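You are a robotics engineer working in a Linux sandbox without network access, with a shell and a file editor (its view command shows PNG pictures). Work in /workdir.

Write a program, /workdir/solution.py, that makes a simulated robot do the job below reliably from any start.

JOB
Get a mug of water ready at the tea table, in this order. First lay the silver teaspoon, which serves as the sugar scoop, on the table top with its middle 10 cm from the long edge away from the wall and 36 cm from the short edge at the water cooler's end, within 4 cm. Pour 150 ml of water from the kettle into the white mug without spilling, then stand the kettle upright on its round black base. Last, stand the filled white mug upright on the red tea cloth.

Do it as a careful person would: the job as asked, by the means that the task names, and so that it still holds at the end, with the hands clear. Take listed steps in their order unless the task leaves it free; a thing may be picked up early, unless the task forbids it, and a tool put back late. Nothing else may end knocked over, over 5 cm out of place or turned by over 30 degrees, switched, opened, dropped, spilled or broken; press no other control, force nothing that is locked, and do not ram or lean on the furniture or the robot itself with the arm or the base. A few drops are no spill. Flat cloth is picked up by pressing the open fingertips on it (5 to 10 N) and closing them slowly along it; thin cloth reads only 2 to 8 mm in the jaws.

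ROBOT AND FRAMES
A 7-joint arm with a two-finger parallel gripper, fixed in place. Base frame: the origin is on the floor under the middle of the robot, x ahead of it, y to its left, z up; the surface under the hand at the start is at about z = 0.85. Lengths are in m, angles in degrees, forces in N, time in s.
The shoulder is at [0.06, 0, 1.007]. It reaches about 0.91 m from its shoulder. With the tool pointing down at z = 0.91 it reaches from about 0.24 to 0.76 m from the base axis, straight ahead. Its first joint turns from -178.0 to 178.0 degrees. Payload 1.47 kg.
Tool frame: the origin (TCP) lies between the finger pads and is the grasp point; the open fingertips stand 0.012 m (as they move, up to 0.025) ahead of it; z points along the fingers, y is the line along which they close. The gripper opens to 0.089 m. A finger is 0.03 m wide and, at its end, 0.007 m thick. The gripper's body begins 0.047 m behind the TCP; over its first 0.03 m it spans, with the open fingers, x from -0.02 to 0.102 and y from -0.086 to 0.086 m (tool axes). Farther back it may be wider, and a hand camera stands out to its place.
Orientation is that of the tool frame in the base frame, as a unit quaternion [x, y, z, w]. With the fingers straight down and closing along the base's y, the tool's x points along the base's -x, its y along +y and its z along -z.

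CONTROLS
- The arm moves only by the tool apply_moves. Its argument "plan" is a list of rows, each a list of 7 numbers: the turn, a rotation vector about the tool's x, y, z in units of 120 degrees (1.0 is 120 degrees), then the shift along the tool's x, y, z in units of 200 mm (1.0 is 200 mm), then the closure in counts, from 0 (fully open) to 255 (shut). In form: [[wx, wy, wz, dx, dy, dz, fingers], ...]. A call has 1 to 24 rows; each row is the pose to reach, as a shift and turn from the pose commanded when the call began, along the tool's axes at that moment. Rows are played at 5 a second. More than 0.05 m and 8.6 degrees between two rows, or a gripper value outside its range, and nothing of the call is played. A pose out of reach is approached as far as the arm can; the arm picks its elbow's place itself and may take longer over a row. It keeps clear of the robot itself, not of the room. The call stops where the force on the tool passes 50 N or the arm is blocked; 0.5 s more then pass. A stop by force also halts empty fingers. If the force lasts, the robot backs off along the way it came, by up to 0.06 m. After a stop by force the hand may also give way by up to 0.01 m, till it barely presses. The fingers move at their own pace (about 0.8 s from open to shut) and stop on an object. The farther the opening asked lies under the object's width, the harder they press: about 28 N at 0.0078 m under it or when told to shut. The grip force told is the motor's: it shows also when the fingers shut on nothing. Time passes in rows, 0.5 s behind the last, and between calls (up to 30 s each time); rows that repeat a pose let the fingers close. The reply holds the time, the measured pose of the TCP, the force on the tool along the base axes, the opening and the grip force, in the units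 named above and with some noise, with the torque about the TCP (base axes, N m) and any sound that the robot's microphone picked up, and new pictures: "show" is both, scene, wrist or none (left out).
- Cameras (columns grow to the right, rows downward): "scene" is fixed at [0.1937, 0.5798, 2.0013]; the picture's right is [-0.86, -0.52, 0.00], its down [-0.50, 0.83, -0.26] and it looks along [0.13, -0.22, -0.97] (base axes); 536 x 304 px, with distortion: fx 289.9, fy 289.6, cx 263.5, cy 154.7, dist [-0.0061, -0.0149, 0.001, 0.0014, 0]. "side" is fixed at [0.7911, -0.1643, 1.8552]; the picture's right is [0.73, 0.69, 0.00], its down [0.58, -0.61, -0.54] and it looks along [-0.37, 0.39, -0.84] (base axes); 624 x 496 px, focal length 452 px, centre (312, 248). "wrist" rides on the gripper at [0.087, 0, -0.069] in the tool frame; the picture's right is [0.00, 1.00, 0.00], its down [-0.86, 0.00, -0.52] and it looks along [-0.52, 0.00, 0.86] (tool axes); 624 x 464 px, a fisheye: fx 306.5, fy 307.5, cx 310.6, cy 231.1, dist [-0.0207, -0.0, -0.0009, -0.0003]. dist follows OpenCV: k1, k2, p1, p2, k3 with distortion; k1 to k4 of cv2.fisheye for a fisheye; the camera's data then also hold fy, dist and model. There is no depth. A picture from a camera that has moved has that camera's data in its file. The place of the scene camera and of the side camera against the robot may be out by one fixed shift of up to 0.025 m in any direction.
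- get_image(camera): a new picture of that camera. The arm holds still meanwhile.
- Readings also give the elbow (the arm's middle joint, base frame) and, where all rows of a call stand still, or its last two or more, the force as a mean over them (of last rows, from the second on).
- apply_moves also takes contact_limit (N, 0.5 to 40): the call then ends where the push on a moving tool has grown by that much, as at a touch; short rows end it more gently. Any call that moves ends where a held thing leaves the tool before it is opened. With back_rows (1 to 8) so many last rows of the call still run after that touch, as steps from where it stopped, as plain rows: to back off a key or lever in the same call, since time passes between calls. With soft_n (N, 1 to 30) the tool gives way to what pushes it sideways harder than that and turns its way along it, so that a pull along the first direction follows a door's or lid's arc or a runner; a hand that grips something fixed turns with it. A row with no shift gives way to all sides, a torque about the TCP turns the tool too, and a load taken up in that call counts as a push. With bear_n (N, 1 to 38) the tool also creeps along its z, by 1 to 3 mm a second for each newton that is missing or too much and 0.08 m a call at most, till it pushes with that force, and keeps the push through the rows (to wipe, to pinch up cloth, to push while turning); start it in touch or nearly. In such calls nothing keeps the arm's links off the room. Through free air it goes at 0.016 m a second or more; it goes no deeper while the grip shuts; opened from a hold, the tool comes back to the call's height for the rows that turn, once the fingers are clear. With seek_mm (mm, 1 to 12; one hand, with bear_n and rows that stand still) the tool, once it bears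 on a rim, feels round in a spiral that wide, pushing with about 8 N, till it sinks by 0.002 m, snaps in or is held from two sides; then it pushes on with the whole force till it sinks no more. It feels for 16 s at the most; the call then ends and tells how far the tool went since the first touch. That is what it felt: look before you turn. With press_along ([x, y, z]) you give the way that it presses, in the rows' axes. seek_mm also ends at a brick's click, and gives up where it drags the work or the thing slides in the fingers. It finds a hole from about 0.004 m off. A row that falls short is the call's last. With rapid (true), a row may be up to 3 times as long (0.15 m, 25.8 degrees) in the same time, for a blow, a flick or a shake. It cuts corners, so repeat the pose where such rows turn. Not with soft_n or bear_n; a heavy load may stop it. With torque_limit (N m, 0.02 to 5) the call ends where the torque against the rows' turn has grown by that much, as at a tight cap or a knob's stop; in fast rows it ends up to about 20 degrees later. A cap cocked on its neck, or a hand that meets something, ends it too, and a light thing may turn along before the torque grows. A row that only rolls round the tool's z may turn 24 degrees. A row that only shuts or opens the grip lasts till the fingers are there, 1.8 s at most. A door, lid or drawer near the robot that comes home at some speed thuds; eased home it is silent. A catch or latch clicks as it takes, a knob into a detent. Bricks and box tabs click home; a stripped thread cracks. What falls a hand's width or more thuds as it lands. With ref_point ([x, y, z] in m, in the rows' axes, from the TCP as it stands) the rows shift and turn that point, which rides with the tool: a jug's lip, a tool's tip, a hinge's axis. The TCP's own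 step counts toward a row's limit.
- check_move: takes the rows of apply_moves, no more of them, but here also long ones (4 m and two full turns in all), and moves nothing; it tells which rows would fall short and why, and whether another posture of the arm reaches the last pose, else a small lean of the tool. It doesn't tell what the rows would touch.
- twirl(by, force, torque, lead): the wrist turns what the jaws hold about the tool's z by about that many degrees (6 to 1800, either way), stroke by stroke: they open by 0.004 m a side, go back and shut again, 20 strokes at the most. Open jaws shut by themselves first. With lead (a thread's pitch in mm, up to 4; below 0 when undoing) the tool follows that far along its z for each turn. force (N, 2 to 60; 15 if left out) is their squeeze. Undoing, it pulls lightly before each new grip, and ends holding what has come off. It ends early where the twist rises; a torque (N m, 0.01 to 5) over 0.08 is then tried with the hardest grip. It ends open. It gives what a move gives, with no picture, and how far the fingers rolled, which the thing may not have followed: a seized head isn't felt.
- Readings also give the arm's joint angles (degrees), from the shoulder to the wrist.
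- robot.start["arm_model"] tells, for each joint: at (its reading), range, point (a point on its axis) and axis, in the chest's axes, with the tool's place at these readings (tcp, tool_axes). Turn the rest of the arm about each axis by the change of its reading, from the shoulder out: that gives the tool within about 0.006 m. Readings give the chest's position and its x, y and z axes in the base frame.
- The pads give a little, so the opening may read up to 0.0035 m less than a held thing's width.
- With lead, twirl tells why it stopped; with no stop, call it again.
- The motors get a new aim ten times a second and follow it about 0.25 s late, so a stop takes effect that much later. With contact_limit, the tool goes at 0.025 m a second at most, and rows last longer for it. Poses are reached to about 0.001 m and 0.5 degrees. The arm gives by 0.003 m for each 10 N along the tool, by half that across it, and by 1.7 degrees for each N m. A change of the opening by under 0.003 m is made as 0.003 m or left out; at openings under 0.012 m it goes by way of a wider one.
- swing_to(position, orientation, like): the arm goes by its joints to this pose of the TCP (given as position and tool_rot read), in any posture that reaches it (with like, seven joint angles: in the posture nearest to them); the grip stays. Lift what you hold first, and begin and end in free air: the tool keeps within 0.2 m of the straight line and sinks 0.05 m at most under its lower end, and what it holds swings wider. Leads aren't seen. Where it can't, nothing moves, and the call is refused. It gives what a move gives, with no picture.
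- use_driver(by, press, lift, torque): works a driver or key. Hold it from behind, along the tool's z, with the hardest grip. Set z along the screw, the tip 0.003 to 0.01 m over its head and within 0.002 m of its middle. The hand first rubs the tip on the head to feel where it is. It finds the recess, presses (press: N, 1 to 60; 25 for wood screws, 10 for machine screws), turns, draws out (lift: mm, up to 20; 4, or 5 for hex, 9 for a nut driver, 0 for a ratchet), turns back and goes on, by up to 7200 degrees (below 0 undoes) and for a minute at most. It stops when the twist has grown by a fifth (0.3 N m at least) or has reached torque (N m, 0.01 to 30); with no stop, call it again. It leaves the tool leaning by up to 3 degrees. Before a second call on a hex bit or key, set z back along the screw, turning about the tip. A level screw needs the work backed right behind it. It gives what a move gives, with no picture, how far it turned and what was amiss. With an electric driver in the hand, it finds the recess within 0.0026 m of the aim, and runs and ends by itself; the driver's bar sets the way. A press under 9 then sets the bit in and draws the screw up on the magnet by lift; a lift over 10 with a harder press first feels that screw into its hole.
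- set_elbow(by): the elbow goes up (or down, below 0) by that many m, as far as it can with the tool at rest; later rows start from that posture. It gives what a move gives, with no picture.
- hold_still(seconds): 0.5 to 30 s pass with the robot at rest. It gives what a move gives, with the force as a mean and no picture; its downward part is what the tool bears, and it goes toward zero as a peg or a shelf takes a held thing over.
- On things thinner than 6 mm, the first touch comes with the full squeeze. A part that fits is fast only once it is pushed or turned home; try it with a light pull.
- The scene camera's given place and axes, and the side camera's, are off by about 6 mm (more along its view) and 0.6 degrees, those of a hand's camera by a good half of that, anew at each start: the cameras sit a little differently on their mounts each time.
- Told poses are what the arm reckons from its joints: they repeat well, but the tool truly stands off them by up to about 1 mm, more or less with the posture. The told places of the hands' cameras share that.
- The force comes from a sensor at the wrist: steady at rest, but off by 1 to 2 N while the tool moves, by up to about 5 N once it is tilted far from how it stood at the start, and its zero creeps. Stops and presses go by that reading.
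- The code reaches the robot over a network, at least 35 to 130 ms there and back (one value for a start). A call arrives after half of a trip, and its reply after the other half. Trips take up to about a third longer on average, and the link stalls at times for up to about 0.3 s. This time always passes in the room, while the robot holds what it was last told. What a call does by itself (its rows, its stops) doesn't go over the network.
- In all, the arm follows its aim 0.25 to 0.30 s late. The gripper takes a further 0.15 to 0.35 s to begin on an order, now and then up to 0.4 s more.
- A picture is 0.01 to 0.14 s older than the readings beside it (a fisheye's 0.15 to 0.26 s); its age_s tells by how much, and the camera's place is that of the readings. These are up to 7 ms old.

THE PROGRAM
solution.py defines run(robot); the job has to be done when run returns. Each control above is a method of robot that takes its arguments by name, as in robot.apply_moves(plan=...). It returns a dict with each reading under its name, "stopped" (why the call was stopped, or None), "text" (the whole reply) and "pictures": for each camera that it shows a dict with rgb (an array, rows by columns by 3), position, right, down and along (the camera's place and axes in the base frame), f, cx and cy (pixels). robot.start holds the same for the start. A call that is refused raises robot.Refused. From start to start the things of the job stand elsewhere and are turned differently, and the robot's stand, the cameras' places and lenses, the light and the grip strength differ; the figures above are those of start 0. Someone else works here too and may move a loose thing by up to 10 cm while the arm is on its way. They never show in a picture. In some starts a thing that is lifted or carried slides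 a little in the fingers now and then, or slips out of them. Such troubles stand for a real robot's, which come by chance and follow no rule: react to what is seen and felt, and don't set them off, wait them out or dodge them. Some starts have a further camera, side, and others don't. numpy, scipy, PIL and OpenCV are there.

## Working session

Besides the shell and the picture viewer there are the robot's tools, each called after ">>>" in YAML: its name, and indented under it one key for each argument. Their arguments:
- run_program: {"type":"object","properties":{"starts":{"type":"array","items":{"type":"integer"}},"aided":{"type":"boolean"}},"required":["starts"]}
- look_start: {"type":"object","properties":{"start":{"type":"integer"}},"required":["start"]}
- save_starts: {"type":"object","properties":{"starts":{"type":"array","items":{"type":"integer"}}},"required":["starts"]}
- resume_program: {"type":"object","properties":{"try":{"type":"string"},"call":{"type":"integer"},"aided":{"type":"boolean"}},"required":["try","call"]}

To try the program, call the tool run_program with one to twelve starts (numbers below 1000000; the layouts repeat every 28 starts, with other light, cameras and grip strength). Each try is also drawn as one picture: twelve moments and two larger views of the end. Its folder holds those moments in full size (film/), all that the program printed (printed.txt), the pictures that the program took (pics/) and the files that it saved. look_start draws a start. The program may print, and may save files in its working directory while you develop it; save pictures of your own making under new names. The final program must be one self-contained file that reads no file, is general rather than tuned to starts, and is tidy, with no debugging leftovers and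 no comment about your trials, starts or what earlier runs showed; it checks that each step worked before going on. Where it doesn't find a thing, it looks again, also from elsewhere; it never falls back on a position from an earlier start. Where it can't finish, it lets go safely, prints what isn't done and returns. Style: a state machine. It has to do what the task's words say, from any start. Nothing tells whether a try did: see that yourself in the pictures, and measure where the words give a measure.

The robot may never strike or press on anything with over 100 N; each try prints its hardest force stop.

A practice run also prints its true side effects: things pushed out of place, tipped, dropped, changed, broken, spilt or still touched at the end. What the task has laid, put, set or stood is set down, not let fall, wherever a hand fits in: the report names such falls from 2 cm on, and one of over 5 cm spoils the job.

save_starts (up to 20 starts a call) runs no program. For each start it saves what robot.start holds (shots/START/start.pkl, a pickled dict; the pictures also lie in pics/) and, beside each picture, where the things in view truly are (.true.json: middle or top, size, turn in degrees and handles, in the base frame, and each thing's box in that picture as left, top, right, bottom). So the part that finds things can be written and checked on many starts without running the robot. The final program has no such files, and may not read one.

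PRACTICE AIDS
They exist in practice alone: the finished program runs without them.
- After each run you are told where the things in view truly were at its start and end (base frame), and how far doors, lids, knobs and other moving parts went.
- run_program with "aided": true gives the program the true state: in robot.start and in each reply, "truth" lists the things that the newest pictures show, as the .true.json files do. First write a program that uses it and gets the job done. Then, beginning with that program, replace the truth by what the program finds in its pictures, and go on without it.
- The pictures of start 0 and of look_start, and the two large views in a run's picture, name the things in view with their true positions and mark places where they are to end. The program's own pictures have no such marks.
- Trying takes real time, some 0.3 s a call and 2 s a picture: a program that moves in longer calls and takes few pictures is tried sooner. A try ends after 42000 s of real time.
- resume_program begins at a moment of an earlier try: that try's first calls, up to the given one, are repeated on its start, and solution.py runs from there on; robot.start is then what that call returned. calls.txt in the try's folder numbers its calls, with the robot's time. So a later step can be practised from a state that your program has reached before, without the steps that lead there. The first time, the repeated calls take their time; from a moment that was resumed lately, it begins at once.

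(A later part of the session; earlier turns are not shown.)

```bash
cd /workdir; mkdir -p dev; cat > dev/common.py <<'E'
import pickle, json, glob, os, numpy as np, cv2
def load(s):
    d=pickle.load(open(f'/workdir/shots/{s}/start.pkl','rb'))
    T={}
    for f in glob.glob(f'/workdir/shots/{s}/pics/*.true.json'):
        for t in json.load(open(f))['things']: T.setdefault(t['name'],t)
    return d,T
def save(p,rgb): cv2.imwrite(p,np.ascontiguousarray(rgb[...,::-1]))
E
cat > dev/list.py <<'E'
from common import *
import sys
for s in sorted(int(x) for x in os.listdir('/workdir/shots')):
    d,T=load(s)
    t=T['tea table top']
    print(s,'tcp',d['position'],list(d['pictures']),'table',t['top'],t['size'],t['yaw'])
    a=np.radians(t['yaw']);u=np.array([np.cos(a),np.sin(a)]);v=np.array([-u[1],u[0]]);c=np.array(t['top'][:2])
    for n in ['teaspoon','mug','kettle','kettle base','tea cloth']:
        if n not in T: print('   ',n,'missing');continue
        o=T[n];p=np.array(o['centre'][:2])-c
        print('   %-12s'%n,o['centre'],'tbl %.3f %.3f'%(p@u,p@v),o.get('size'),o.get('yaw'),'rel',(o.get('yaw',0)-t['yaw']+180)%360-180,o.get('tilt'),o.get('foot_top_z'),o.get('handles'))
E
cd dev; python3 list.py | head -175
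```

```text
0 tcp [0.2822, 0.2753, 1.2295] ['scene', 'wrist', 'side'] table [0.498, 0.357, 0.85] [0.86, 0.39] -45.0
   teaspoon     [0.461, 0.24, 0.951] tbl 0.057 -0.109 [0.14, 0.029, 0.014] -135.0 rel -90.0 3 [0.942, 0.96] [[0.474, 0.254, 0.95]]
   mug          [0.448, 0.227, 0.897] tbl 0.057 -0.127 [0.116, 0.078, 0.095] -135.0 rel -90.0 0 [0.85, 0.945] [[0.41, 0.189, 0.905]]
   kettle       [0.42, 0.512, 0.948] tbl -0.165 0.054 [0.219, 0.156, 0.196] -135.0 rel -90.0 0 [0.85, 1.046] [[0.353, 0.446, 0.963]]
   kettle base  [0.284, 0.694, 0.861] tbl -0.390 0.087 [0.179, 0.179, 0.023] -130.0 rel -85.0 0 [0.85, 0.873] None
   tea cloth    [0.646, 0.078, 0.851] tbl 0.302 -0.093 None None rel 45.0 None None None
1 tcp [0.3393, 0.269, 1.2119] ['scene', 'wrist', 'side'] table [0.534, 0.322, 0.85] [0.86, 0.39] -45.0
   teaspoon     [0.562, 0.193, 0.951] tbl 0.111 -0.071 [0.14, 0.029, 0.014] -135.0 rel -90.0 3 [0.942, 0.96] [[0.575, 0.206, 0.95]]
   mug          [0.549, 0.18, 0.897] tbl 0.111 -0.090 [0.116, 0.078, 0.095] -135.0 rel -90.0 0 [0.85, 0.945] [[0.511, 0.142, 0.905]]
   kettle       [0.521, 0.464, 0.948] tbl -0.110 0.091 [0.219, 0.156, 0.196] -135.0 rel -90.0 0 [0.85, 1.046] [[0.455, 0.398, 0.963]]
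   kettle base  [0.29, 0.594, 0.861] tbl -0.365 0.020 [0.179, 0.179, 0.023] -61.0 rel -16.0 0 [0.85, 0.873] None
   tea cloth    [0.682, 0.042, 0.851] tbl 0.303 -0.093 None None rel 45.0 None None None
2 tcp [0.3199, -0.0211, 1.2142] ['scene', 'wrist', 'side'] table [0.463, 0.322, 0.85] [0.86, 0.39] -45.0
   teaspoon     [0.434, 0.135, 0.951] tbl 0.112 -0.153 [0.14, 0.029, 0.014] -135.0 rel -90.0 3 [0.942, 0.96] [[0.447, 0.149, 0.95]]
   mug          [0.421, 0.122, 0.897] tbl 0.112 -0.171 [0.116, 0.078, 0.095] -135.0 rel -90.0 0 [0.85, 0.945] [[0.383, 0.085, 0.905]]
   kettle       [0.393, 0.407, 0.948] tbl -0.110 0.011 [0.219, 0.156, 0.196] -135.0 rel -90.0 0 [0.85, 1.046] [[0.327, 0.341, 0.963]]
   kettle base  [0.116, 0.481, 0.861] tbl -0.358 -0.133 [0.179, 0.179, 0.023] -157.0 rel -112.0 0 [0.85, 0.873] None
   tea cloth    [0.611, 0.042, 0.851] tbl 0.303 -0.093 None None rel 45.0 None None None
3 tcp [0.135, 0.4432, 1.1788] ['scene', 'wrist', 'side'] table [0.534, 0.393, 0.85] [0.86, 0.39] -45.0
   teaspoon     [0.499, 0.272, 0.951] tbl 0.061 -0.110 [0.14, 0.029, 0.014] -135.0 rel -90.0 3 [0.942, 0.96] [[0.512, 0.286, 0.95]]
   mug          [0.486, 0.26, 0.897] tbl 0.060 -0.128 [0.116, 0.078, 0.095] -135.0 rel -90.0 0 [0.85, 0.945] [[0.448, 0.222, 0.905]]
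   kettle       [0.458, 0.544, 0.948] tbl -0.161 0.053 [0.219, 0.156, 0.196] -135.0 rel -90.0 0 [0.85, 1.046] [[0.392, 0.478, 0.963]]
   kettle base  [0.271, 0.657, 0.861] tbl -0.373 0.001 [0.179, 0.179, 0.023] 69.0 rel 114.0 0 [0.85, 0.873] None
   tea cloth    [0.682, 0.113, 0.851] tbl 0.303 -0.093 None None rel 45.0 None None None
4 tcp [0.2834, 0.3655, 1.2015] ['scene', 'wrist', 'side'] table [0.498, 0.357, 0.85] [0.86, 0.39] -45.0
   teaspoon     [0.527, 0.229, 0.951] tbl 0.111 -0.070 [0.14, 0.029, 0.014] -135.0 rel -90.0 3 [0.942, 0.96] [[0.541, 0.242, 0.95]]
   mug          [0.514, 0.216, 0.897] tbl 0.111 -0.088 [0.116, 0.078, 0.095] -135.0 rel -90.0 0 [0.85, 0.945] [[0.476, 0.178, 0.905]]
   kettle       [0.486, 0.5, 0.948] tbl -0.110 0.093 [0.219, 0.156, 0.196] -135.0 rel -90.0 0 [0.85, 1.046] [[0.42, 0.434, 0.963]]
   kettle base  [0.318, 0.696, 0.861] tbl -0.367 0.112 [0.179, 0.179, 0.023] -84.0 rel -39.0 0 [0.85, 0.873] None
   tea cloth    [0.646, 0.078, 0.851] tbl 0.302 -0.093 None None rel 45.0 None None None
5 tcp [0.3806, 0.0323, 1.2311] ['scene', 'wrist', 'side'] table [0.498, 0.357, 0.85] [0.86, 0.39] -45.0
   teaspoon     [0.528, 0.229, 0.951] tbl 0.112 -0.069 [0.14, 0.029, 0.014] -135.0 rel -90.0 3 [0.942, 0.96] [[0.541, 0.243, 0.95]]
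   mug          [0.515, 0.217, 0.897] tbl 0.111 -0.087 [0.116, 0.078, 0.095] -135.0 rel -90.0 0 [0.85, 0.945] [[0.477, 0.179, 0.905]]
   kettle       [0.487, 0.501, 0.948] tbl -0.110 0.094 [0.219, 0.156, 0.196] -135.0 rel -90.0 0 [0.85, 1.046] [[0.421, 0.435, 0.963]]
   kettle base  [0.274, 0.63, 0.861] tbl -0.351 0.035 [0.179, 0.179, 0.023] 100.0 rel 145.0 0 [0.85, 0.873] None
   tea cloth    [0.646, 0.078, 0.851] tbl 0.302 -0.093 None None rel 45.0 None None None
6 tcp [0.3226, 0.2215, 1.2491] ['scene', 'wrist', 'side'] table [0.534, 0.393, 0.85] [0.86, 0.39] -45.0
   teaspoon     [0.512, 0.259, 0.951] tbl 0.079 -0.110 [0.14, 0.029, 0.014] -135.0 rel -90.0 3 [0.942, 0.96] [[0.526, 0.273, 0.95]]
   mug          [0.499, 0.246, 0.897] tbl 0.079 -0.129 [0.116, 0.078, 0.095] -135.0 rel -90.0 0 [0.85, 0.945] [[0.461, 0.208, 0.905]]
   kettle       [0.471, 0.531, 0.948] tbl -0.142 0.053 [0.219, 0.156, 0.196] -135.0 rel -90.0 0 [0.85, 1.046] [[0.405, 0.465, 0.963]]
   kettle base  [0.359, 0.73, 0.861] tbl -0.362 0.115 [0.179, 0.179, 0.023] -139.0 rel -94.0 0 [0.85, 0.873] None
   tea cloth    [0.682, 0.113, 0.851] tbl 0.303 -0.093 None None rel 45.0 None None None
7 tcp [0.2429, 0.2088, 1.2737] ['scene', 'wrist', 'side'] table [0.569, 0.357, 0.85] [0.86, 0.39] -45.0
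   teaspoon     [0.538, 0.234, 0.951] tbl 0.065 -0.109 [0.14, 0.029, 0.014] -135.0 rel -90.0 3 [0.942, 0.96] [[0.551, 0.247, 0.95]]
   mug          [0.525, 0.221, 0.897] tbl 0.065 -0.127 [0.116, 0.078, 0.095] -135.0 rel -90.0 0 [0.85, 0.945] [[0.487, 0.183, 0.905]]
   kettle       [0.497, 0.505, 0.948] tbl -0.156 0.054 [0.219, 0.156, 0.196] -135.0 rel -90.0 0 [0.85, 1.046] [[0.431, 0.438, 0.963]]
   kettle base  [0.344, 0.646, 0.861] tbl -0.363 0.045 [0.179, 0.179, 0.023] -45.0 rel 0.0 0 [0.85, 0.873] None
   tea cloth    [0.717, 0.078, 0.851] tbl 0.302 -0.093 None None rel 45.0 None None None
8 tcp [0.3619, -0.0041, 1.2079] ['scene', 'wrist', 'side'] table [0.463, 0.322, 0.85] [0.86, 0.39] -45.0
   teaspoon     [0.442, 0.144, 0.951] tbl 0.111 -0.141 [0.14, 0.029, 0.014] -135.0 rel -90.0 3 [0.942, 0.96] [[0.456, 0.157, 0.95]]
   mug          [0.429, 0.131, 0.897] tbl 0.111 -0.159 [0.116, 0.078, 0.095] -135.0 rel -90.0 0 [0.85, 0.945] [[0.391, 0.093, 0.905]]
   kettle       [0.401, 0.416, 0.948] tbl -0.110 0.023 [0.219, 0.156, 0.196] -135.0 rel -90.0 0 [0.85, 1.046] [[0.335, 0.349, 0.963]]
   kettle base  [0.146, 0.506, 0.861] tbl -0.354 -0.094 [0.179, 0.179, 0.023] -4.0 rel 41.0 0 [0.85, 0.873] None
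   tea cloth    [0.611, 0.042, 0.851] tbl 0.303 -0.093 None None rel 45.0 None None None
9 tcp [0.2841, 0.3654, 1.1887] ['scene', 'wrist', 'side'] table [0.498, 0.357, 0.85] [0.86, 0.39] -45.0
   teaspoon     [0.471, 0.172, 0.951] tbl 0.112 -0.150 [0.14, 0.029, 0.014] -135.0 rel -90.0 3 [0.942, 0.96] [[0.484, 0.186, 0.95]]
   mug          [0.458, 0.159, 0.897] tbl 0.112 -0.168 [0.116, 0.078, 0.095] -135.0 rel -90.0 0 [0.85, 0.945] [[0.42, 0.121, 0.905]]
   kettle       [0.43, 0.444, 0.948] tbl -0.110 0.013 [0.219, 0.156, 0.196] -135.0 rel -90.0 0 [0.85, 1.046] [[0.363, 0.378, 0.963]]
   kettle base  [0.191, 0.567, 0.861] tbl -0.366 -0.069 [0.179, 0.179, 0.023] -153.0 rel -108.0 0 [0.85, 0.873] None
   tea cloth    [0.646, 0.078, 0.851] tbl 0.302 -0.093 None None rel 45.0 None None None
10 tcp [0.0656, 0.4206, 1.2101] ['scene', 'wrist', 'side'] table [0.463, 0.393, 0.85] [0.86, 0.39] -45.0
   teaspoon     [0.442, 0.259, 0.951] tbl 0.080 -0.110 [0.14, 0.029, 0.014] -135.0 rel -90.0 3 [0.942, 0.96] [[0.455, 0.273, 0.95]]
   mug          [0.429, 0.246, 0.897] tbl 0.080 -0.128 [0.116, 0.078, 0.095] -135.0 rel -90.0 0 [0.85, 0.945] [[0.391, 0.208, 0.905]]
   kettle       [0.401, 0.531, 0.948] tbl -0.141 0.054 [0.219, 0.156, 0.196] -135.0 rel -90.0 0 [0.85, 1.046] [[0.334, 0.465, 0.963]]
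   kettle base  [0.315, 0.734, 0.861] tbl -0.346 0.136 [0.179, 0.179, 0.023] 53.0 rel 98.0 0 [0.85, 0.873] None
   tea cloth    [0.611, 0.113, 0.851] tbl 0.303 -0.093 None None rel 45.0 None None None
11 tcp [0.3172, 0.2292, 1.2855] ['scene', 'wrist', 'side'] table [0.463, 0.393, 0.85] [0.86, 0.39] -45.0
   teaspoon     [0.437, 0.263, 0.951] tbl 0.074 -0.110 [0.14, 0.029, 0.014] -135.0 rel -90.0 3 [0.942, 0.96] [[0.451, 0.277, 0.95]]
   mug          [0.424, 0.25, 0.897] tbl 0.074 -0.129 [0.116, 0.078, 0.095] -135.0 rel -90.0 0 [0.85, 0.945] [[0.386, 0.213, 0.905]]
   kettle       [0.396, 0.535, 0.948] tbl -0.148 0.053 [0.219, 0.156, 0.196] -135.0 rel -90.0 0 [0.85, 1.046] [[0.33, 0.469, 0.963]]
   kettle base  [0.283, 0.717, 0.861] tbl -0.356 0.102 [0.179, 0.179, 0.023] -51.0 rel -6.0 0 [0.85, 0.873] None
   tea cloth    [0.611, 0.113, 0.851] tbl 0.303 -0.093 None None rel 45.0 None None None
12 tcp [0.3209, 0.0019, 1.2447] ['scene', 'wrist', 'side'] table [0.498, 0.357, 0.85] [0.86, 0.39] -45.0
   teaspoon     [0.474, 0.226, 0.951] tbl 0.076 -0.110 [0.14, 0.029, 0.014] -135.0 rel -90.0 3 [0.942, 0.96] [[0.488, 0.24, 0.95]]
   mug          [0.461, 0.214, 0.897] tbl 0.075 -0.127 [0.116, 0.078, 0.095] -135.0 rel -90.0 0 [0.85, 0.945] [[0.423, 0.176, 0.905]]
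   kettle       [0.434, 0.498, 0.948] tbl -0.145 0.054 [0.219, 0.156, 0.196] -135.0 rel -90.0 0 [0.85, 1.046] [[0.368, 0.431, 0.963]]
   kettle base  [0.353, 0.719, 0.861] tbl -0.359 0.153 [0.179, 0.179, 0.023] -143.0 rel -98.0 0 [0.85, 0.873] None
   tea cloth    [0.646, 0.078, 0.851] tbl 0.302 -0.093 None None rel 45.0 None None None
13 tcp [0.2969, 0.2555, 1.2546] ['scene', 'wrist', 'side'] table [0.463, 0.322, 0.85] [0.86, 0.39] -45.0
   teaspoon     [0.429, 0.201, 0.951] tbl 0.062 -0.110 [0.14, 0.029, 0.014] -135.0 rel -90.0 3 [0.942, 0.96] [[0.443, 0.215, 0.95]]
   mug          [0.416, 0.188, 0.897] tbl 0.062 -0.128 [0.116, 0.078, 0.095] -135.0 rel -90.0 0 [0.85, 0.945] [[0.378, 0.15, 0.905]]
   kettle       [0.403, 0.518, 0.948] tbl -0.181 0.096 [0.219, 0.156, 0.196] 45.0 rel 90.0 0 [0.85, 1.046] [[0.47, 0.584, 0.963]]
   kettle base  [0.255, 0.652, 0.861] tbl -0.380 0.086 [0.179, 0.179, 0.023] 34.0 rel 79.0 0 [0.85, 0.873] None
   tea cloth    [0.611, 0.042, 0.851] tbl 0.303 -0.093 None None rel 45.0 None None None
14 tcp [0.3763, 0.2682, 1.2011] ['scene', 'wrist', 'side'] table [0.498, 0.357, 0.85] [0.86, 0.39] -45.0
   teaspoon     [0.453, 0.248, 0.951] tbl 0.045 -0.109 [0.14, 0.029, 0.014] -135.0 rel -90.0 3 [0.942, 0.96] [[0.467, 0.261, 0.95]]
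   mug          [0.44, 0.235, 0.897] tbl 0.045 -0.127 [0.116, 0.078, 0.095] -135.0 rel -90.0 0 [0.85, 0.945] [[0.402, 0.197, 0.905]]
   kettle       [0.412, 0.519, 0.948] tbl -0.175 0.054 [0.219, 0.156, 0.196] -135.0 rel -90.0 0 [0.85, 1.046] [[0.346, 0.453, 0.963]]
   kettle base  [0.232, 0.632, 0.861] tbl -0.383 0.006 [0.179, 0.179, 0.023] 41.0 rel 86.0 0 [0.85, 0.873] None
   tea cloth    [0.646, 0.078, 0.851] tbl 0.302 -0.093 None None rel 45.0 None None None
15 tcp [0.4125, 0.2607, 1.1957] ['scene', 'wrist', 'side'] table [0.463, 0.393, 0.85] [0.86, 0.39] -45.0
   teaspoon     [0.41, 0.291, 0.951] tbl 0.035 -0.110 [0.14, 0.029, 0.014] -135.0 rel -90.0 3 [0.942, 0.96] [[0.423, 0.305, 0.95]]
   mug          [0.397, 0.278, 0.897] tbl 0.035 -0.128 [0.116, 0.078, 0.095] -135.0 rel -90.0 0 [0.85, 0.945] [[0.359, 0.24, 0.905]]
   kettle       [0.302, 0.504, 0.948] tbl -0.192 -0.035 [0.219, 0.156, 0.196] 41.0 rel 86.0 0 [0.85, 1.046] [[0.372, 0.565, 0.963]]
   kettle base  [0.137, 0.614, 0.861] tbl -0.387 -0.074 [0.179, 0.179, 0.023] -42.0 rel 3.0 0 [0.85, 0.873] None
   tea cloth    [0.611, 0.113, 0.851] tbl 0.303 -0.093 None None rel 45.0 None None None
16 tcp [0.1869, 0.4234, 1.1955] ['scene', 'wrist', 'side'] table [0.569, 0.357, 0.85] [0.86, 0.39] -45.0
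   teaspoon     [0.531, 0.241, 0.951] tbl 0.055 -0.109 [0.14, 0.029, 0.014] -135.0 rel -90.0 3 [0.942, 0.96] [[0.544, 0.254, 0.95]]
   mug          [0.518, 0.228, 0.897] tbl 0.055 -0.127 [0.116, 0.078, 0.095] -135.0 rel -90.0 0 [0.85, 0.945] [[0.48, 0.19, 0.905]]
   kettle       [0.421, 0.676, 0.948] tbl -0.330 0.121 [0.219, 0.156, 0.196] -42.0 rel 3.0 0 [0.85, 1.046] [[0.491, 0.614, 0.963]]
   kettle base  [0.252, 0.558, 0.861] tbl -0.366 -0.082 [0.179, 0.179, 0.023] 123.0 rel 168.0 0 [0.85, 0.873] None
   tea cloth    [0.717, 0.078, 0.851] tbl 0.302 -0.093 None None rel 45.0 None None None
17 tcp [0.1982, 0.3379, 1.2353] ['scene', 'wrist', 'side'] table [0.534, 0.322, 0.85] [0.86, 0.39] -45.0
   teaspoon     [0.503, 0.197, 0.951] tbl 0.066 -0.110 [0.14, 0.029, 0.014] -135.0 rel -90.0 3 [0.942, 0.96] [[0.517, 0.211, 0.95]]
   mug          [0.49, 0.185, 0.897] tbl 0.066 -0.128 [0.116, 0.078, 0.095] -135.0 rel -90.0 0 [0.85, 0.945] [[0.452, 0.147, 0.905]]
   kettle       [0.462, 0.469, 0.948] tbl -0.155 0.053 [0.219, 0.156, 0.196] -135.0 rel -90.0 0 [0.85, 1.046] [[0.396, 0.403, 0.963]]
   kettle base  [0.281, 0.624, 0.861] tbl -0.392 0.035 [0.179, 0.179, 0.023] -133.0 rel -88.0 0 [0.85, 0.873] None
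   tea cloth    [0.682, 0.042, 0.851] tbl 0.303 -0.093 None None rel 45.0 None None None
18 tcp [0.3107, 0.2387, 1.2431] ['scene', 'wrist', 'side'] table [0.463, 0.322, 0.85] [0.86, 0.39] -45.0
   teaspoon     [0.435, 0.137, 0.951] tbl 0.111 -0.151 [0.14, 0.029, 0.014] -135.0 rel -90.0 3 [0.942, 0.96] [[0.449, 0.15, 0.95]]
   mug          [0.422, 0.124, 0.897] tbl 0.111 -0.169 [0.116, 0.078, 0.095] -135.0 rel -90.0 0 [0.85, 0.945] [[0.384, 0.086, 0.905]]
   kettle       [0.394, 0.408, 0.948] tbl -0.110 0.012 [0.219, 0.156, 0.196] -135.0 rel -90.0 0 [0.85, 1.046] [[0.328, 0.342, 0.963]]
   kettle base  [0.156, 0.559, 0.861] tbl -0.385 -0.049 [0.179, 0.179, 0.023] -55.0 rel -10.0 0 [0.85, 0.873] None
   tea cloth    [0.611, 0.042, 0.851] tbl 0.303 -0.093 None None rel 45.0 None None None
19 tcp [0.2137, 0.3052, 1.1908] ['scene', 'wrist', 'side'] table [0.498, 0.357, 0.85] [0.86, 0.39] -45.0
   teaspoon     [0.45, 0.251, 0.951] tbl 0.041 -0.109 [0.14, 0.029, 0.014] -135.0 rel -90.0 3 [0.942, 0.96] [[0.464, 0.264, 0.95]]
   mug          [0.437, 0.238, 0.897] tbl 0.041 -0.127 [0.116, 0.078, 0.095] -135.0 rel -90.0 0 [0.85, 0.945] [[0.399, 0.2, 0.905]]
   kettle       [0.409, 0.522, 0.948] tbl -0.180 0.054 [0.219, 0.156, 0.196] -135.0 rel -90.0 0 [0.85, 1.046] [[0.343, 0.456, 0.963]]
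   kettle base  [0.187, 0.587, 0.861] tbl -0.383 -0.057 [0.179, 0.179, 0.023] -52.0 rel -7.0 0 [0.85, 0.873] None
   tea cloth    [0.646, 0.078, 0.851] tbl 0.302 -0.093 None None rel 45.0 None None None
20 tcp [0.3798, 0.0967, 1.2377] ['scene', 'wrist', 'side'] table [0.534, 0.322, 0.85] [0.86, 0.39] -45.0
   teaspoon     [0.509, 0.14, 0.951] tbl 0.111 -0.146 [0.14, 0.029, 0.014] -135.0 rel -90.0 3 [0.942, 0.96] [[0.523, 0.154, 0.95]]
   mug          [0.496, 0.127, 0.897] tbl 0.111 -0.165 [0.116, 0.078, 0.095] -135.0 rel -90.0 0 [0.85, 0.945] [[0.459, 0.089, 0.905]]
   kettle       [0.468, 0.412, 0.948] tbl -0.110 0.017 [0.219, 0.156, 0.196] -135.0 rel -90.0 0 [0.85, 1.046] [[0.402, 0.346, 0.963]]
   kettle base  [0.235, 0.543, 0.861] tbl -0.368 -0.055 [0.179, 0.179, 0.023] 100.0 rel 145.0 0 [0.85, 0.873] None
   tea cloth    [0.682, 0.042, 0.851] tbl 0.303 -0.093 None None rel 45.0 None None None
21 tcp [0.4552, 0.0097, 1.2233] ['scene', 'wrist', 'side'] table [0.569, 0.357, 0.85] [0.86, 0.39] -45.0
   teaspoon     [0.55, 0.222, 0.951] tbl 0.082 -0.109 [0.14, 0.029, 0.014] -135.0 rel -90.0 3 [0.942, 0.96] [[0.563, 0.235, 0.95]]
   mug          [0.537, 0.209, 0.897] tbl 0.082 -0.127 [0.116, 0.078, 0.095] -135.0 rel -90.0 0 [0.85, 0.945] [[0.499, 0.171, 0.905]]
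   kettle       [0.509, 0.493, 0.948] tbl -0.139 0.054 [0.219, 0.156, 0.196] -135.0 rel -90.0 0 [0.85, 1.046] [[0.443, 0.427, 0.963]]
   kettle base  [0.287, 0.586, 0.861] tbl -0.361 -0.037 [0.179, 0.179, 0.023] 169.0 rel -146.0 0 [0.85, 0.873] None
   tea cloth    [0.717, 0.078, 0.851] tbl 0.302 -0.093 None None rel 45.0 None None None
22 tcp [0.3207, 0.0027, 1.2697] ['scene', 'wrist', 'side'] table [0.534, 0.392, 0.85] [0.86, 0.39] -45.0
   teaspoon     [0.565, 0.266, 0.951] tbl 0.111 -0.067 [0.14, 0.029, 0.014] -135.0 rel -90.0 3 [0.942, 0.96] [[0.578, 0.28, 0.95]]
   mug          [0.552, 0.253, 0.897] tbl 0.111 -0.086 [0.116, 0.078, 0.095] -135.0 rel -90.0 0 [0.85, 0.945] [[0.514, 0.215, 0.905]]
   kettle       [0.524, 0.538, 0.948] tbl -0.110 0.096 [0.219, 0.156, 0.196] -135.0 rel -90.0 0 [0.85, 1.046] [[0.457, 0.472, 0.963]]
   kettle base  [0.345, 0.7, 0.861] tbl -0.351 0.084 [0.179, 0.179, 0.023] 169.0 rel -146.0 0 [0.85, 0.873] None
   tea cloth    [0.682, 0.113, 0.851] tbl 0.302 -0.093 None None rel 45.0 None None None
23 tcp [0.0894, 0.3816, 1.231] ['scene', 'wrist', 'side'] table [0.498, 0.357, 0.85] [0.86, 0.39] -45.0
   teaspoon     [0.451, 0.249, 0.951] tbl 0.043 -0.110 [0.14, 0.029, 0.014] -135.0 rel -90.0 3 [0.942, 0.96] [[0.465, 0.263, 0.95]]
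   mug          [0.438, 0.236, 0.897] tbl 0.043 -0.128 [0.116, 0.078, 0.095] -135.0 rel -90.0 0 [0.85, 0.945] [[0.401, 0.198, 0.905]]
   kettle       [0.411, 0.52, 0.948] tbl -0.177 0.054 [0.219, 0.156, 0.196] -135.0 rel -90.0 0 [0.85, 1.046] [[0.345, 0.454, 0.963]]
   kettle base  [0.253, 0.655, 0.861] tbl -0.384 0.037 [0.179, 0.179, 0.023] -126.0 rel -81.0 0 [0.85, 0.873] None
   tea cloth    [0.646, 0.078, 0.851] tbl 0.302 -0.093 None None rel 45.0 None None None
24 tcp [0.3722, 0.0566, 1.2122] ['scene', 'wrist', 'side'] table [0.498, 0.357, 0.85] [0.86, 0.39] -45.0
   teaspoon     [0.521, 0.222, 0.951] tbl 0.112 -0.079 [0.14, 0.029, 0.014] -135.0 rel -90.0 3 [0.942, 0.96] [[0.534, 0.236, 0.95]]
   mug          [0.508, 0.209, 0.897] tbl 0.112 -0.098 [0.116, 0.078, 0.095] -135.0 rel -90.0 0 [0.85, 0.945] [[0.47, 0.172, 0.905]]
   kettle       [0.48, 0.494, 0.948] tbl -0.110 0.084 [0.219, 0.156, 0.196] -135.0 rel -90.0 0 [0.85, 1.046] [[0.414, 0.428, 0.963]]
   kettle base  [0.218, 0.58, 0.861] tbl -0.356 -0.040 [0.179, 0.179, 0.023] -177.0 rel -132.0 0 [0.85, 0.873] None
   tea cloth    [0.646, 0.078, 0.851] tbl 0.302 -0.093 None None rel 45.0 None None None
25 tcp [0.3873, 0.0563, 1.2352] ['scene', 'wrist', 'side'] table [0.534, 0.322, 0.85] [0.86, 0.39] -45.0
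   teaspoon     [0.514, 0.144, 0.951] tbl 0.112 -0.140 [0.14, 0.029, 0.014] -135.0 rel -90.0 3 [0.942, 0.96] [[0.527, 0.158, 0.95]]
   mug          [0.501, 0.132, 0.897] tbl 0.111 -0.158 [0.116, 0.078, 0.095] -135.0 rel -90.0 0 [0.85, 0.945] [[0.463, 0.094, 0.905]]
   kettle       [0.473, 0.416, 0.948] tbl -0.110 0.023 [0.219, 0.156, 0.196] -135.0 rel -90.0 0 [0.85, 1.046] [[0.407, 0.35, 0.963]]
   kettle base  [0.272, 0.575, 0.861] tbl -0.364 -0.006 [0.179, 0.179, 0.023] 46.0 rel 91.0 0 [0.85, 0.873] None
   tea cloth    [0.682, 0.042, 0.851] tbl 0.303 -0.093 None None rel 45.0 None None None
26 tcp [0.3897, 0.0394, 1.2237] ['scene', 'wrist', 'side'] table [0.463, 0.393, 0.85] [0.86, 0.39] -45.0
   teaspoon     [0.413, 0.288, 0.951] tbl 0.039 -0.110 [0.14, 0.029, 0.014] -135.0 rel -90.0 3 [0.942, 0.96] [[0.426, 0.302, 0.95]]
   mug          [0.4, 0.275, 0.897] tbl 0.039 -0.128 [0.116, 0.078, 0.095] -135.0 rel -90.0 0 [0.85, 0.945] [[0.362, 0.237, 0.905]]
   kettle       [0.29, 0.448, 0.948] tbl -0.161 -0.083 [0.219, 0.156, 0.196] -54.0 rel -9.0 0 [0.85, 1.046] [[0.345, 0.373, 0.963]]
   kettle base  [0.218, 0.701, 0.861] tbl -0.391 0.045 [0.179, 0.179, 0.023] -45.0 rel 0.0 0 [0.85, 0.873] None
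   tea cloth    [0.611, 0.113, 0.851] tbl 0.303 -0.093 None None rel 45.0 None None None
27 tcp [0.3917, -0.0188, 1.2587] ['scene', 'wrist', 'side'] table [0.463, 0.393, 0.85] [0.86, 0.39] -45.0
   teaspoon     [0.418, 0.282, 0.951] tbl 0.047 -0.110 [0.14, 0.029, 0.014] -135.0 rel -90.0 3 [0.942, 0.96] [[0.432, 0.296, 0.95]]
   mug          [0.405, 0.27, 0.897] tbl 0.046 -0.128 [0.116, 0.078, 0.095] -135.0 rel -90.0 0 [0.85, 0.945] [[0.367, 0.232, 0.905]]
   kettle       [0.377, 0.554, 0.948] tbl -0.175 0.053 [0.219, 0.156, 0.196] -135.0 rel -90.0 0 [0.85, 1.046] [[0.311, 0.488, 0.963]]
   kettle base  [0.224, 0.695, 0.861] tbl -0.383 0.045 [0.179, 0.179, 0.023] -45.0 rel 0.0 0 [0.85, 0.873] None
   tea cloth    [0.611, 0.113, 0.851] tbl 0.303 -0.093 None None rel 45.0 None None None
28 tcp [0.3208, 0.0033, 1.1806] ['scene', 'wrist', 'side'] table [0.498, 0.357, 0.85] [0.86, 0.39] -45.0
   teaspoon     [0.461, 0.24, 0.951] tbl 0.057 -0.109 [0.14, 0.029, 0.014] -135.0 rel -90.0 3 [0.942, 0.96] [[0.474, 0.254, 0.95]]
   mug          [0.448, 0.227, 0.897] tbl 0.057 -0.127 [0.116, 0.078, 0.095] -135.0 rel -90.0 0 [0.85, 0.945] [[0.41, 0.189, 0.905]]
   kettle       [0.42, 0.512, 0.948] tbl -0.165 0.054 [0.219, 0.156, 0.196] -135.0 rel -90.0 0 [0.85, 1.046] [[0.353, 0.446, 0.963]]
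   kettle base  [0.284, 0.694, 0.861] tbl -0.390 0.087 [0.179, 0.179, 0.023] -130.0 rel -85.0 0 [0.85, 0.873] None
   tea cloth    [0.646, 0.078, 0.851] tbl 0.302 -0.093 None None rel 45.0 None None None
29 tcp [0.2605, 0.2991, 1.2424] ['scene', 'wrist', 'side'] table [0.534, 0.322, 0.85] [0.86, 0.39] -45.0Exception ignored on flushing sys.stdout:
BrokenPipeError: [Errno 32] Broken pipe
```

```bash
cd /workdir/dev; cat > mont.py <<'E'
from common import *
import sys
cam=sys.argv[1]; ss=[int(x) for x in sys.argv[2].split(',')]; cols=int(sys.argv[3]); sc=float(sys.argv[4]) if len(sys.argv)>4 else 1
ims=[]
for s in ss:
    d,T=load(s); im=d['pictures'][cam]['rgb'].copy(); im=cv2.resize(im,None,fx=sc,fy=sc,interpolation=cv2.INTER_CUBIC if sc>1 else cv2.INTER_AREA)
    cv2.putText(im,str(s),(5,20),0,0.7,(255,255,0),2); ims.append(im)
H=max(i.shape[0] for i in ims);W=max(i.shape[1] for i in ims)
rows=(len(ims)+cols-1)//cols
M=np.zeros((H*rows,W*cols,3),np.uint8)
for k,i in enumerate(ims): M[k//cols*H:k//cols*H+i.shape[0],k%cols*W:k%cols*W+i.shape[1]]=i
save('/workdir/dev/m_%s.png'%cam,M)
E
python3 mont.py scene 1,2,3,5,8,13,15,16,20,22,26,29 3; python3 mont.py side 1,2,13,15,16,26 3;  python3 mont.py wrist 1,2,13,15,16,26 3; python3 - <<'E'
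from common import *
for s in range(0,40,3):
    d,T=load(s)
    for c,p in d['pictures'].items():
        print(s,c,p['rgb'].shape,np.round(p['position'],3),np.round(p['along'],2),p['f'],p['cx'],p['cy'],p.get('model'),p.get('dist'))
E
```

```text
0 scene (304, 536, 3) [0.194 0.58  2.001] [ 0.13 -0.22 -0.97] 289.9 263.5 154.7 radial [-0.0061 -0.0149  0.001   0.0014  0.    ]
0 wrist (464, 624, 3) [0.196 0.276 1.299] [ 0.52  0.   -0.86] 306.5 310.6 231.1 fisheye [-0.0207 -0.     -0.0009 -0.0003]
0 side (496, 624, 3) [ 0.791 -0.164  1.855] [-0.37  0.39 -0.84] 451.5 312.0 248.0 None None
3 scene (304, 536, 3) [0.412 0.43  2.033] [-0.05 -0.07 -1.  ] 345.4 263.5 154.7 radial [-0.0061 -0.0149  0.001   0.0014  0.    ]
3 wrist (464, 624, 3) [0.048 0.444 1.249] [ 0.52  0.   -0.86] 306.5 310.6 231.1 fisheye [-0.0207 -0.     -0.0009 -0.0003]
3 side (496, 624, 3) [ 0.911 -0.249  1.671] [-0.46  0.51 -0.72] 455.6 312.0 248.0 None None
6 scene (304, 536, 3) [0.75  0.082 1.983] [-0.28  0.21 -0.94] 299.7 263.5 154.7 radial [-0.0061 -0.0149  0.001   0.0014  0.    ]
6 wrist (464, 624, 3) [0.235 0.222 1.319] [ 0.52 -0.   -0.86] 306.5 310.6 231.1 fisheye [-0.0207 -0.     -0.0009 -0.0003]
6 side (496, 624, 3) [-0.088  0.533  1.871] [ 0.54 -0.13 -0.83] 616.2 312.0 248.0 None None
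9 scene (304, 536, 3) [0.348 0.426 2.037] [-0.06 -0.1  -0.99] 321.4 263.5 154.7 radial [-0.0061 -0.0149  0.001   0.0014  0.    ]
9 wrist (464, 624, 3) [0.198 0.365 1.259] [ 0.52  0.   -0.86] 306.5 310.6 231.1 fisheye [-0.0207 -0.     -0.0009 -0.0003]
9 side (496, 624, 3) [ 0.776 -0.206  1.82 ] [-0.38  0.41 -0.83] 453.8 312.0 248.0 None None
12 scene (304, 536, 3) [ 0.03  -0.02   2.313] [ 0.28  0.24 -0.93] 413.5 263.5 154.7 radial [-0.0061 -0.0149  0.001   0.0014  0.    ]
12 wrist (464, 624, 3) [0.234 0.003 1.314] [ 0.52 -0.   -0.85] 306.5 310.6 231.1 fisheye [-0.0207 -0.     -0.0009 -0.0003]
12 side (496, 624, 3) [-0.141  0.536  1.858] [ 0.56 -0.17 -0.81] 576.7 312.0 248.0 None None
15 scene (304, 536, 3) [0.275 0.69  1.967] [-0.04 -0.27 -0.96] 291.3 263.5 154.7 radial [-0.0061 -0.0149  0.001   0.0014  0.    ]
15 wrist (464, 624, 3) [0.326 0.261 1.266] [ 0.52  0.   -0.86] 306.5 310.6 231.1 fisheye [-0.0207 -0.     -0.0009 -0.0003]
15 side (496, 624, 3) [-0.414  0.431  1.614] [ 0.77 -0.05 -0.64] 581.1 312.0 248.0 None None
18 scene (304, 536, 3) [0.682 0.044 1.962] [-0.32  0.19 -0.93] 280.0 263.5 154.7 radial [-0.0061 -0.0149  0.001   0.0014  0.    ]
18 wrist (464, 624, 3) [0.224 0.238 1.313] [ 0.52 -0.   -0.86] 306.5 310.6 231.1 fisheye [-0.0207 -0.     -0.0009 -0.0003]
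18 side (496, 624, 3) [ 0.284 -0.541  1.609] [ 0.11  0.77 -0.63] 582.5 312.0 248.0 None None
21 scene (304, 536, 3) [0.512 0.553 2.003] [-0.11 -0.18 -0.98] 329.4 263.5 154.7 radial [-0.0061 -0.0149  0.001   0.0014  0.    ]
21 wrist (464, 624, 3) [0.368 0.01  1.293] [ 0.52 -0.   -0.86] 306.5 310.6 231.1 fisheye [-0.0207 -0.     -0.0009 -0.0003]
21 side (496, 624, 3) [-0.117  0.501  1.797] [ 0.57 -0.14 -0.81] 564.8 312.0 248.0 None None
24 scene (304, 536, 3) [0.74  0.1   1.952] [-0.33  0.18 -0.93] 289.7 263.5 154.7 radial [-0.0061 -0.0149  0.001   0.0014  0.    ]
24 wrist (464, 624, 3) [0.284 0.056 1.283] [ 0.52 -0.   -0.86] 306.5 310.6 231.1 fisheye [-0.0207 -0.     -0.0009 -0.0003]
24 side (496, 624, 3) [-0.097  0.536  1.852] [ 0.49 -0.16 -0.86] 555.1 312.0 248.0 None None
27 scene (304, 536, 3) [-0.016  0.485  2.32 ] [ 0.28 -0.09 -0.96] 413.5 263.5 154.7 radial [-0.0061 -0.0149  0.001   0.0014  0.    ]
27 wrist (464, 624, 3) [ 0.306 -0.019  1.329] [ 0.52 -0.   -0.86] 306.5 310.6 231.1 fisheye [-0.0207 -0.     -0.0009 -0.0003]
27 side (496, 624, 3) [0.137 0.874 1.842] [ 0.13 -0.47 -0.87] 449.1 312.0 248.0 None None
30 scene (304, 536, 3) [0.504 0.061 2.019] [-0.17  0.14 -0.98] 299.8 263.5 154.7 radial [-0.0061 -0.0149  0.001   0.0014  0.    ]
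30 wrist (464, 624, 3) [-0.003  0.31   1.347] [ 0.52 -0.   -0.86] 306.5 310.6 231.1 fisheye [-0.0207 -0.     -0.0009 -0.0003]
30 side (496, 624, 3) [-0.054  0.708  1.83 ] [ 0.29 -0.43 -0.85] 484.0 312.0 248.0 None None
33 scene (304, 536, 3) [0.71  0.146 1.985] [-0.28  0.17 -0.95] 299.0 263.5 154.7 radial [-0.0061 -0.0149  0.001   0.0014  0.    ]
33 wrist (464, 624, 3) [ 0.37  -0.069  1.26 ] [ 0.52 -0.   -0.86] 306.5 310.6 231.1 fisheye [-0.0207 -0.     -0.0009 -0.0003]
33 side (496, 624, 3) [-0.164  0.561  1.806] [ 0.58 -0.14 -0.8 ] 599.7 312.0 248.0 None None
36 scene (304, 536, 3) [0.683 0.187 1.988] [-0.35  0.09 -0.93] 305.6 263.5 154.7 radial [-0.0061 -0.0149  0.001   0.0014  0.    ]
36 wrist (464, 624, 3) [0.281 0.314 1.254] [ 0.51 -0.   -0.86] 306.5 310.6 231.1 fisheye [-0.0207 -0.     -0.0009 -0.0003]
36 side (496, 624, 3) [-0.284  0.641  1.683] [ 0.6  -0.37 -0.71] 531.5 312.0 248.0 None None
39 scene (304, 536, 3) [0.451 0.383 2.056] [-0.13 -0.03 -0.99] 413.5 263.5 154.7 radial [-0.0061 -0.0149  0.001   0.0014  0.    ]
39 wrist (464, 624, 3) [ 0.234 -0.004  1.264] [ 0.52  0.   -0.86] 306.5 310.6 231.1 fisheye [-0.0207 -0.     -0.0009 -0.0003]
39 side (496, 624, 3) [ 0.683 -0.159  1.873] [-0.31  0.41 -0.86] 452.0 312.0 248.0 None None
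```

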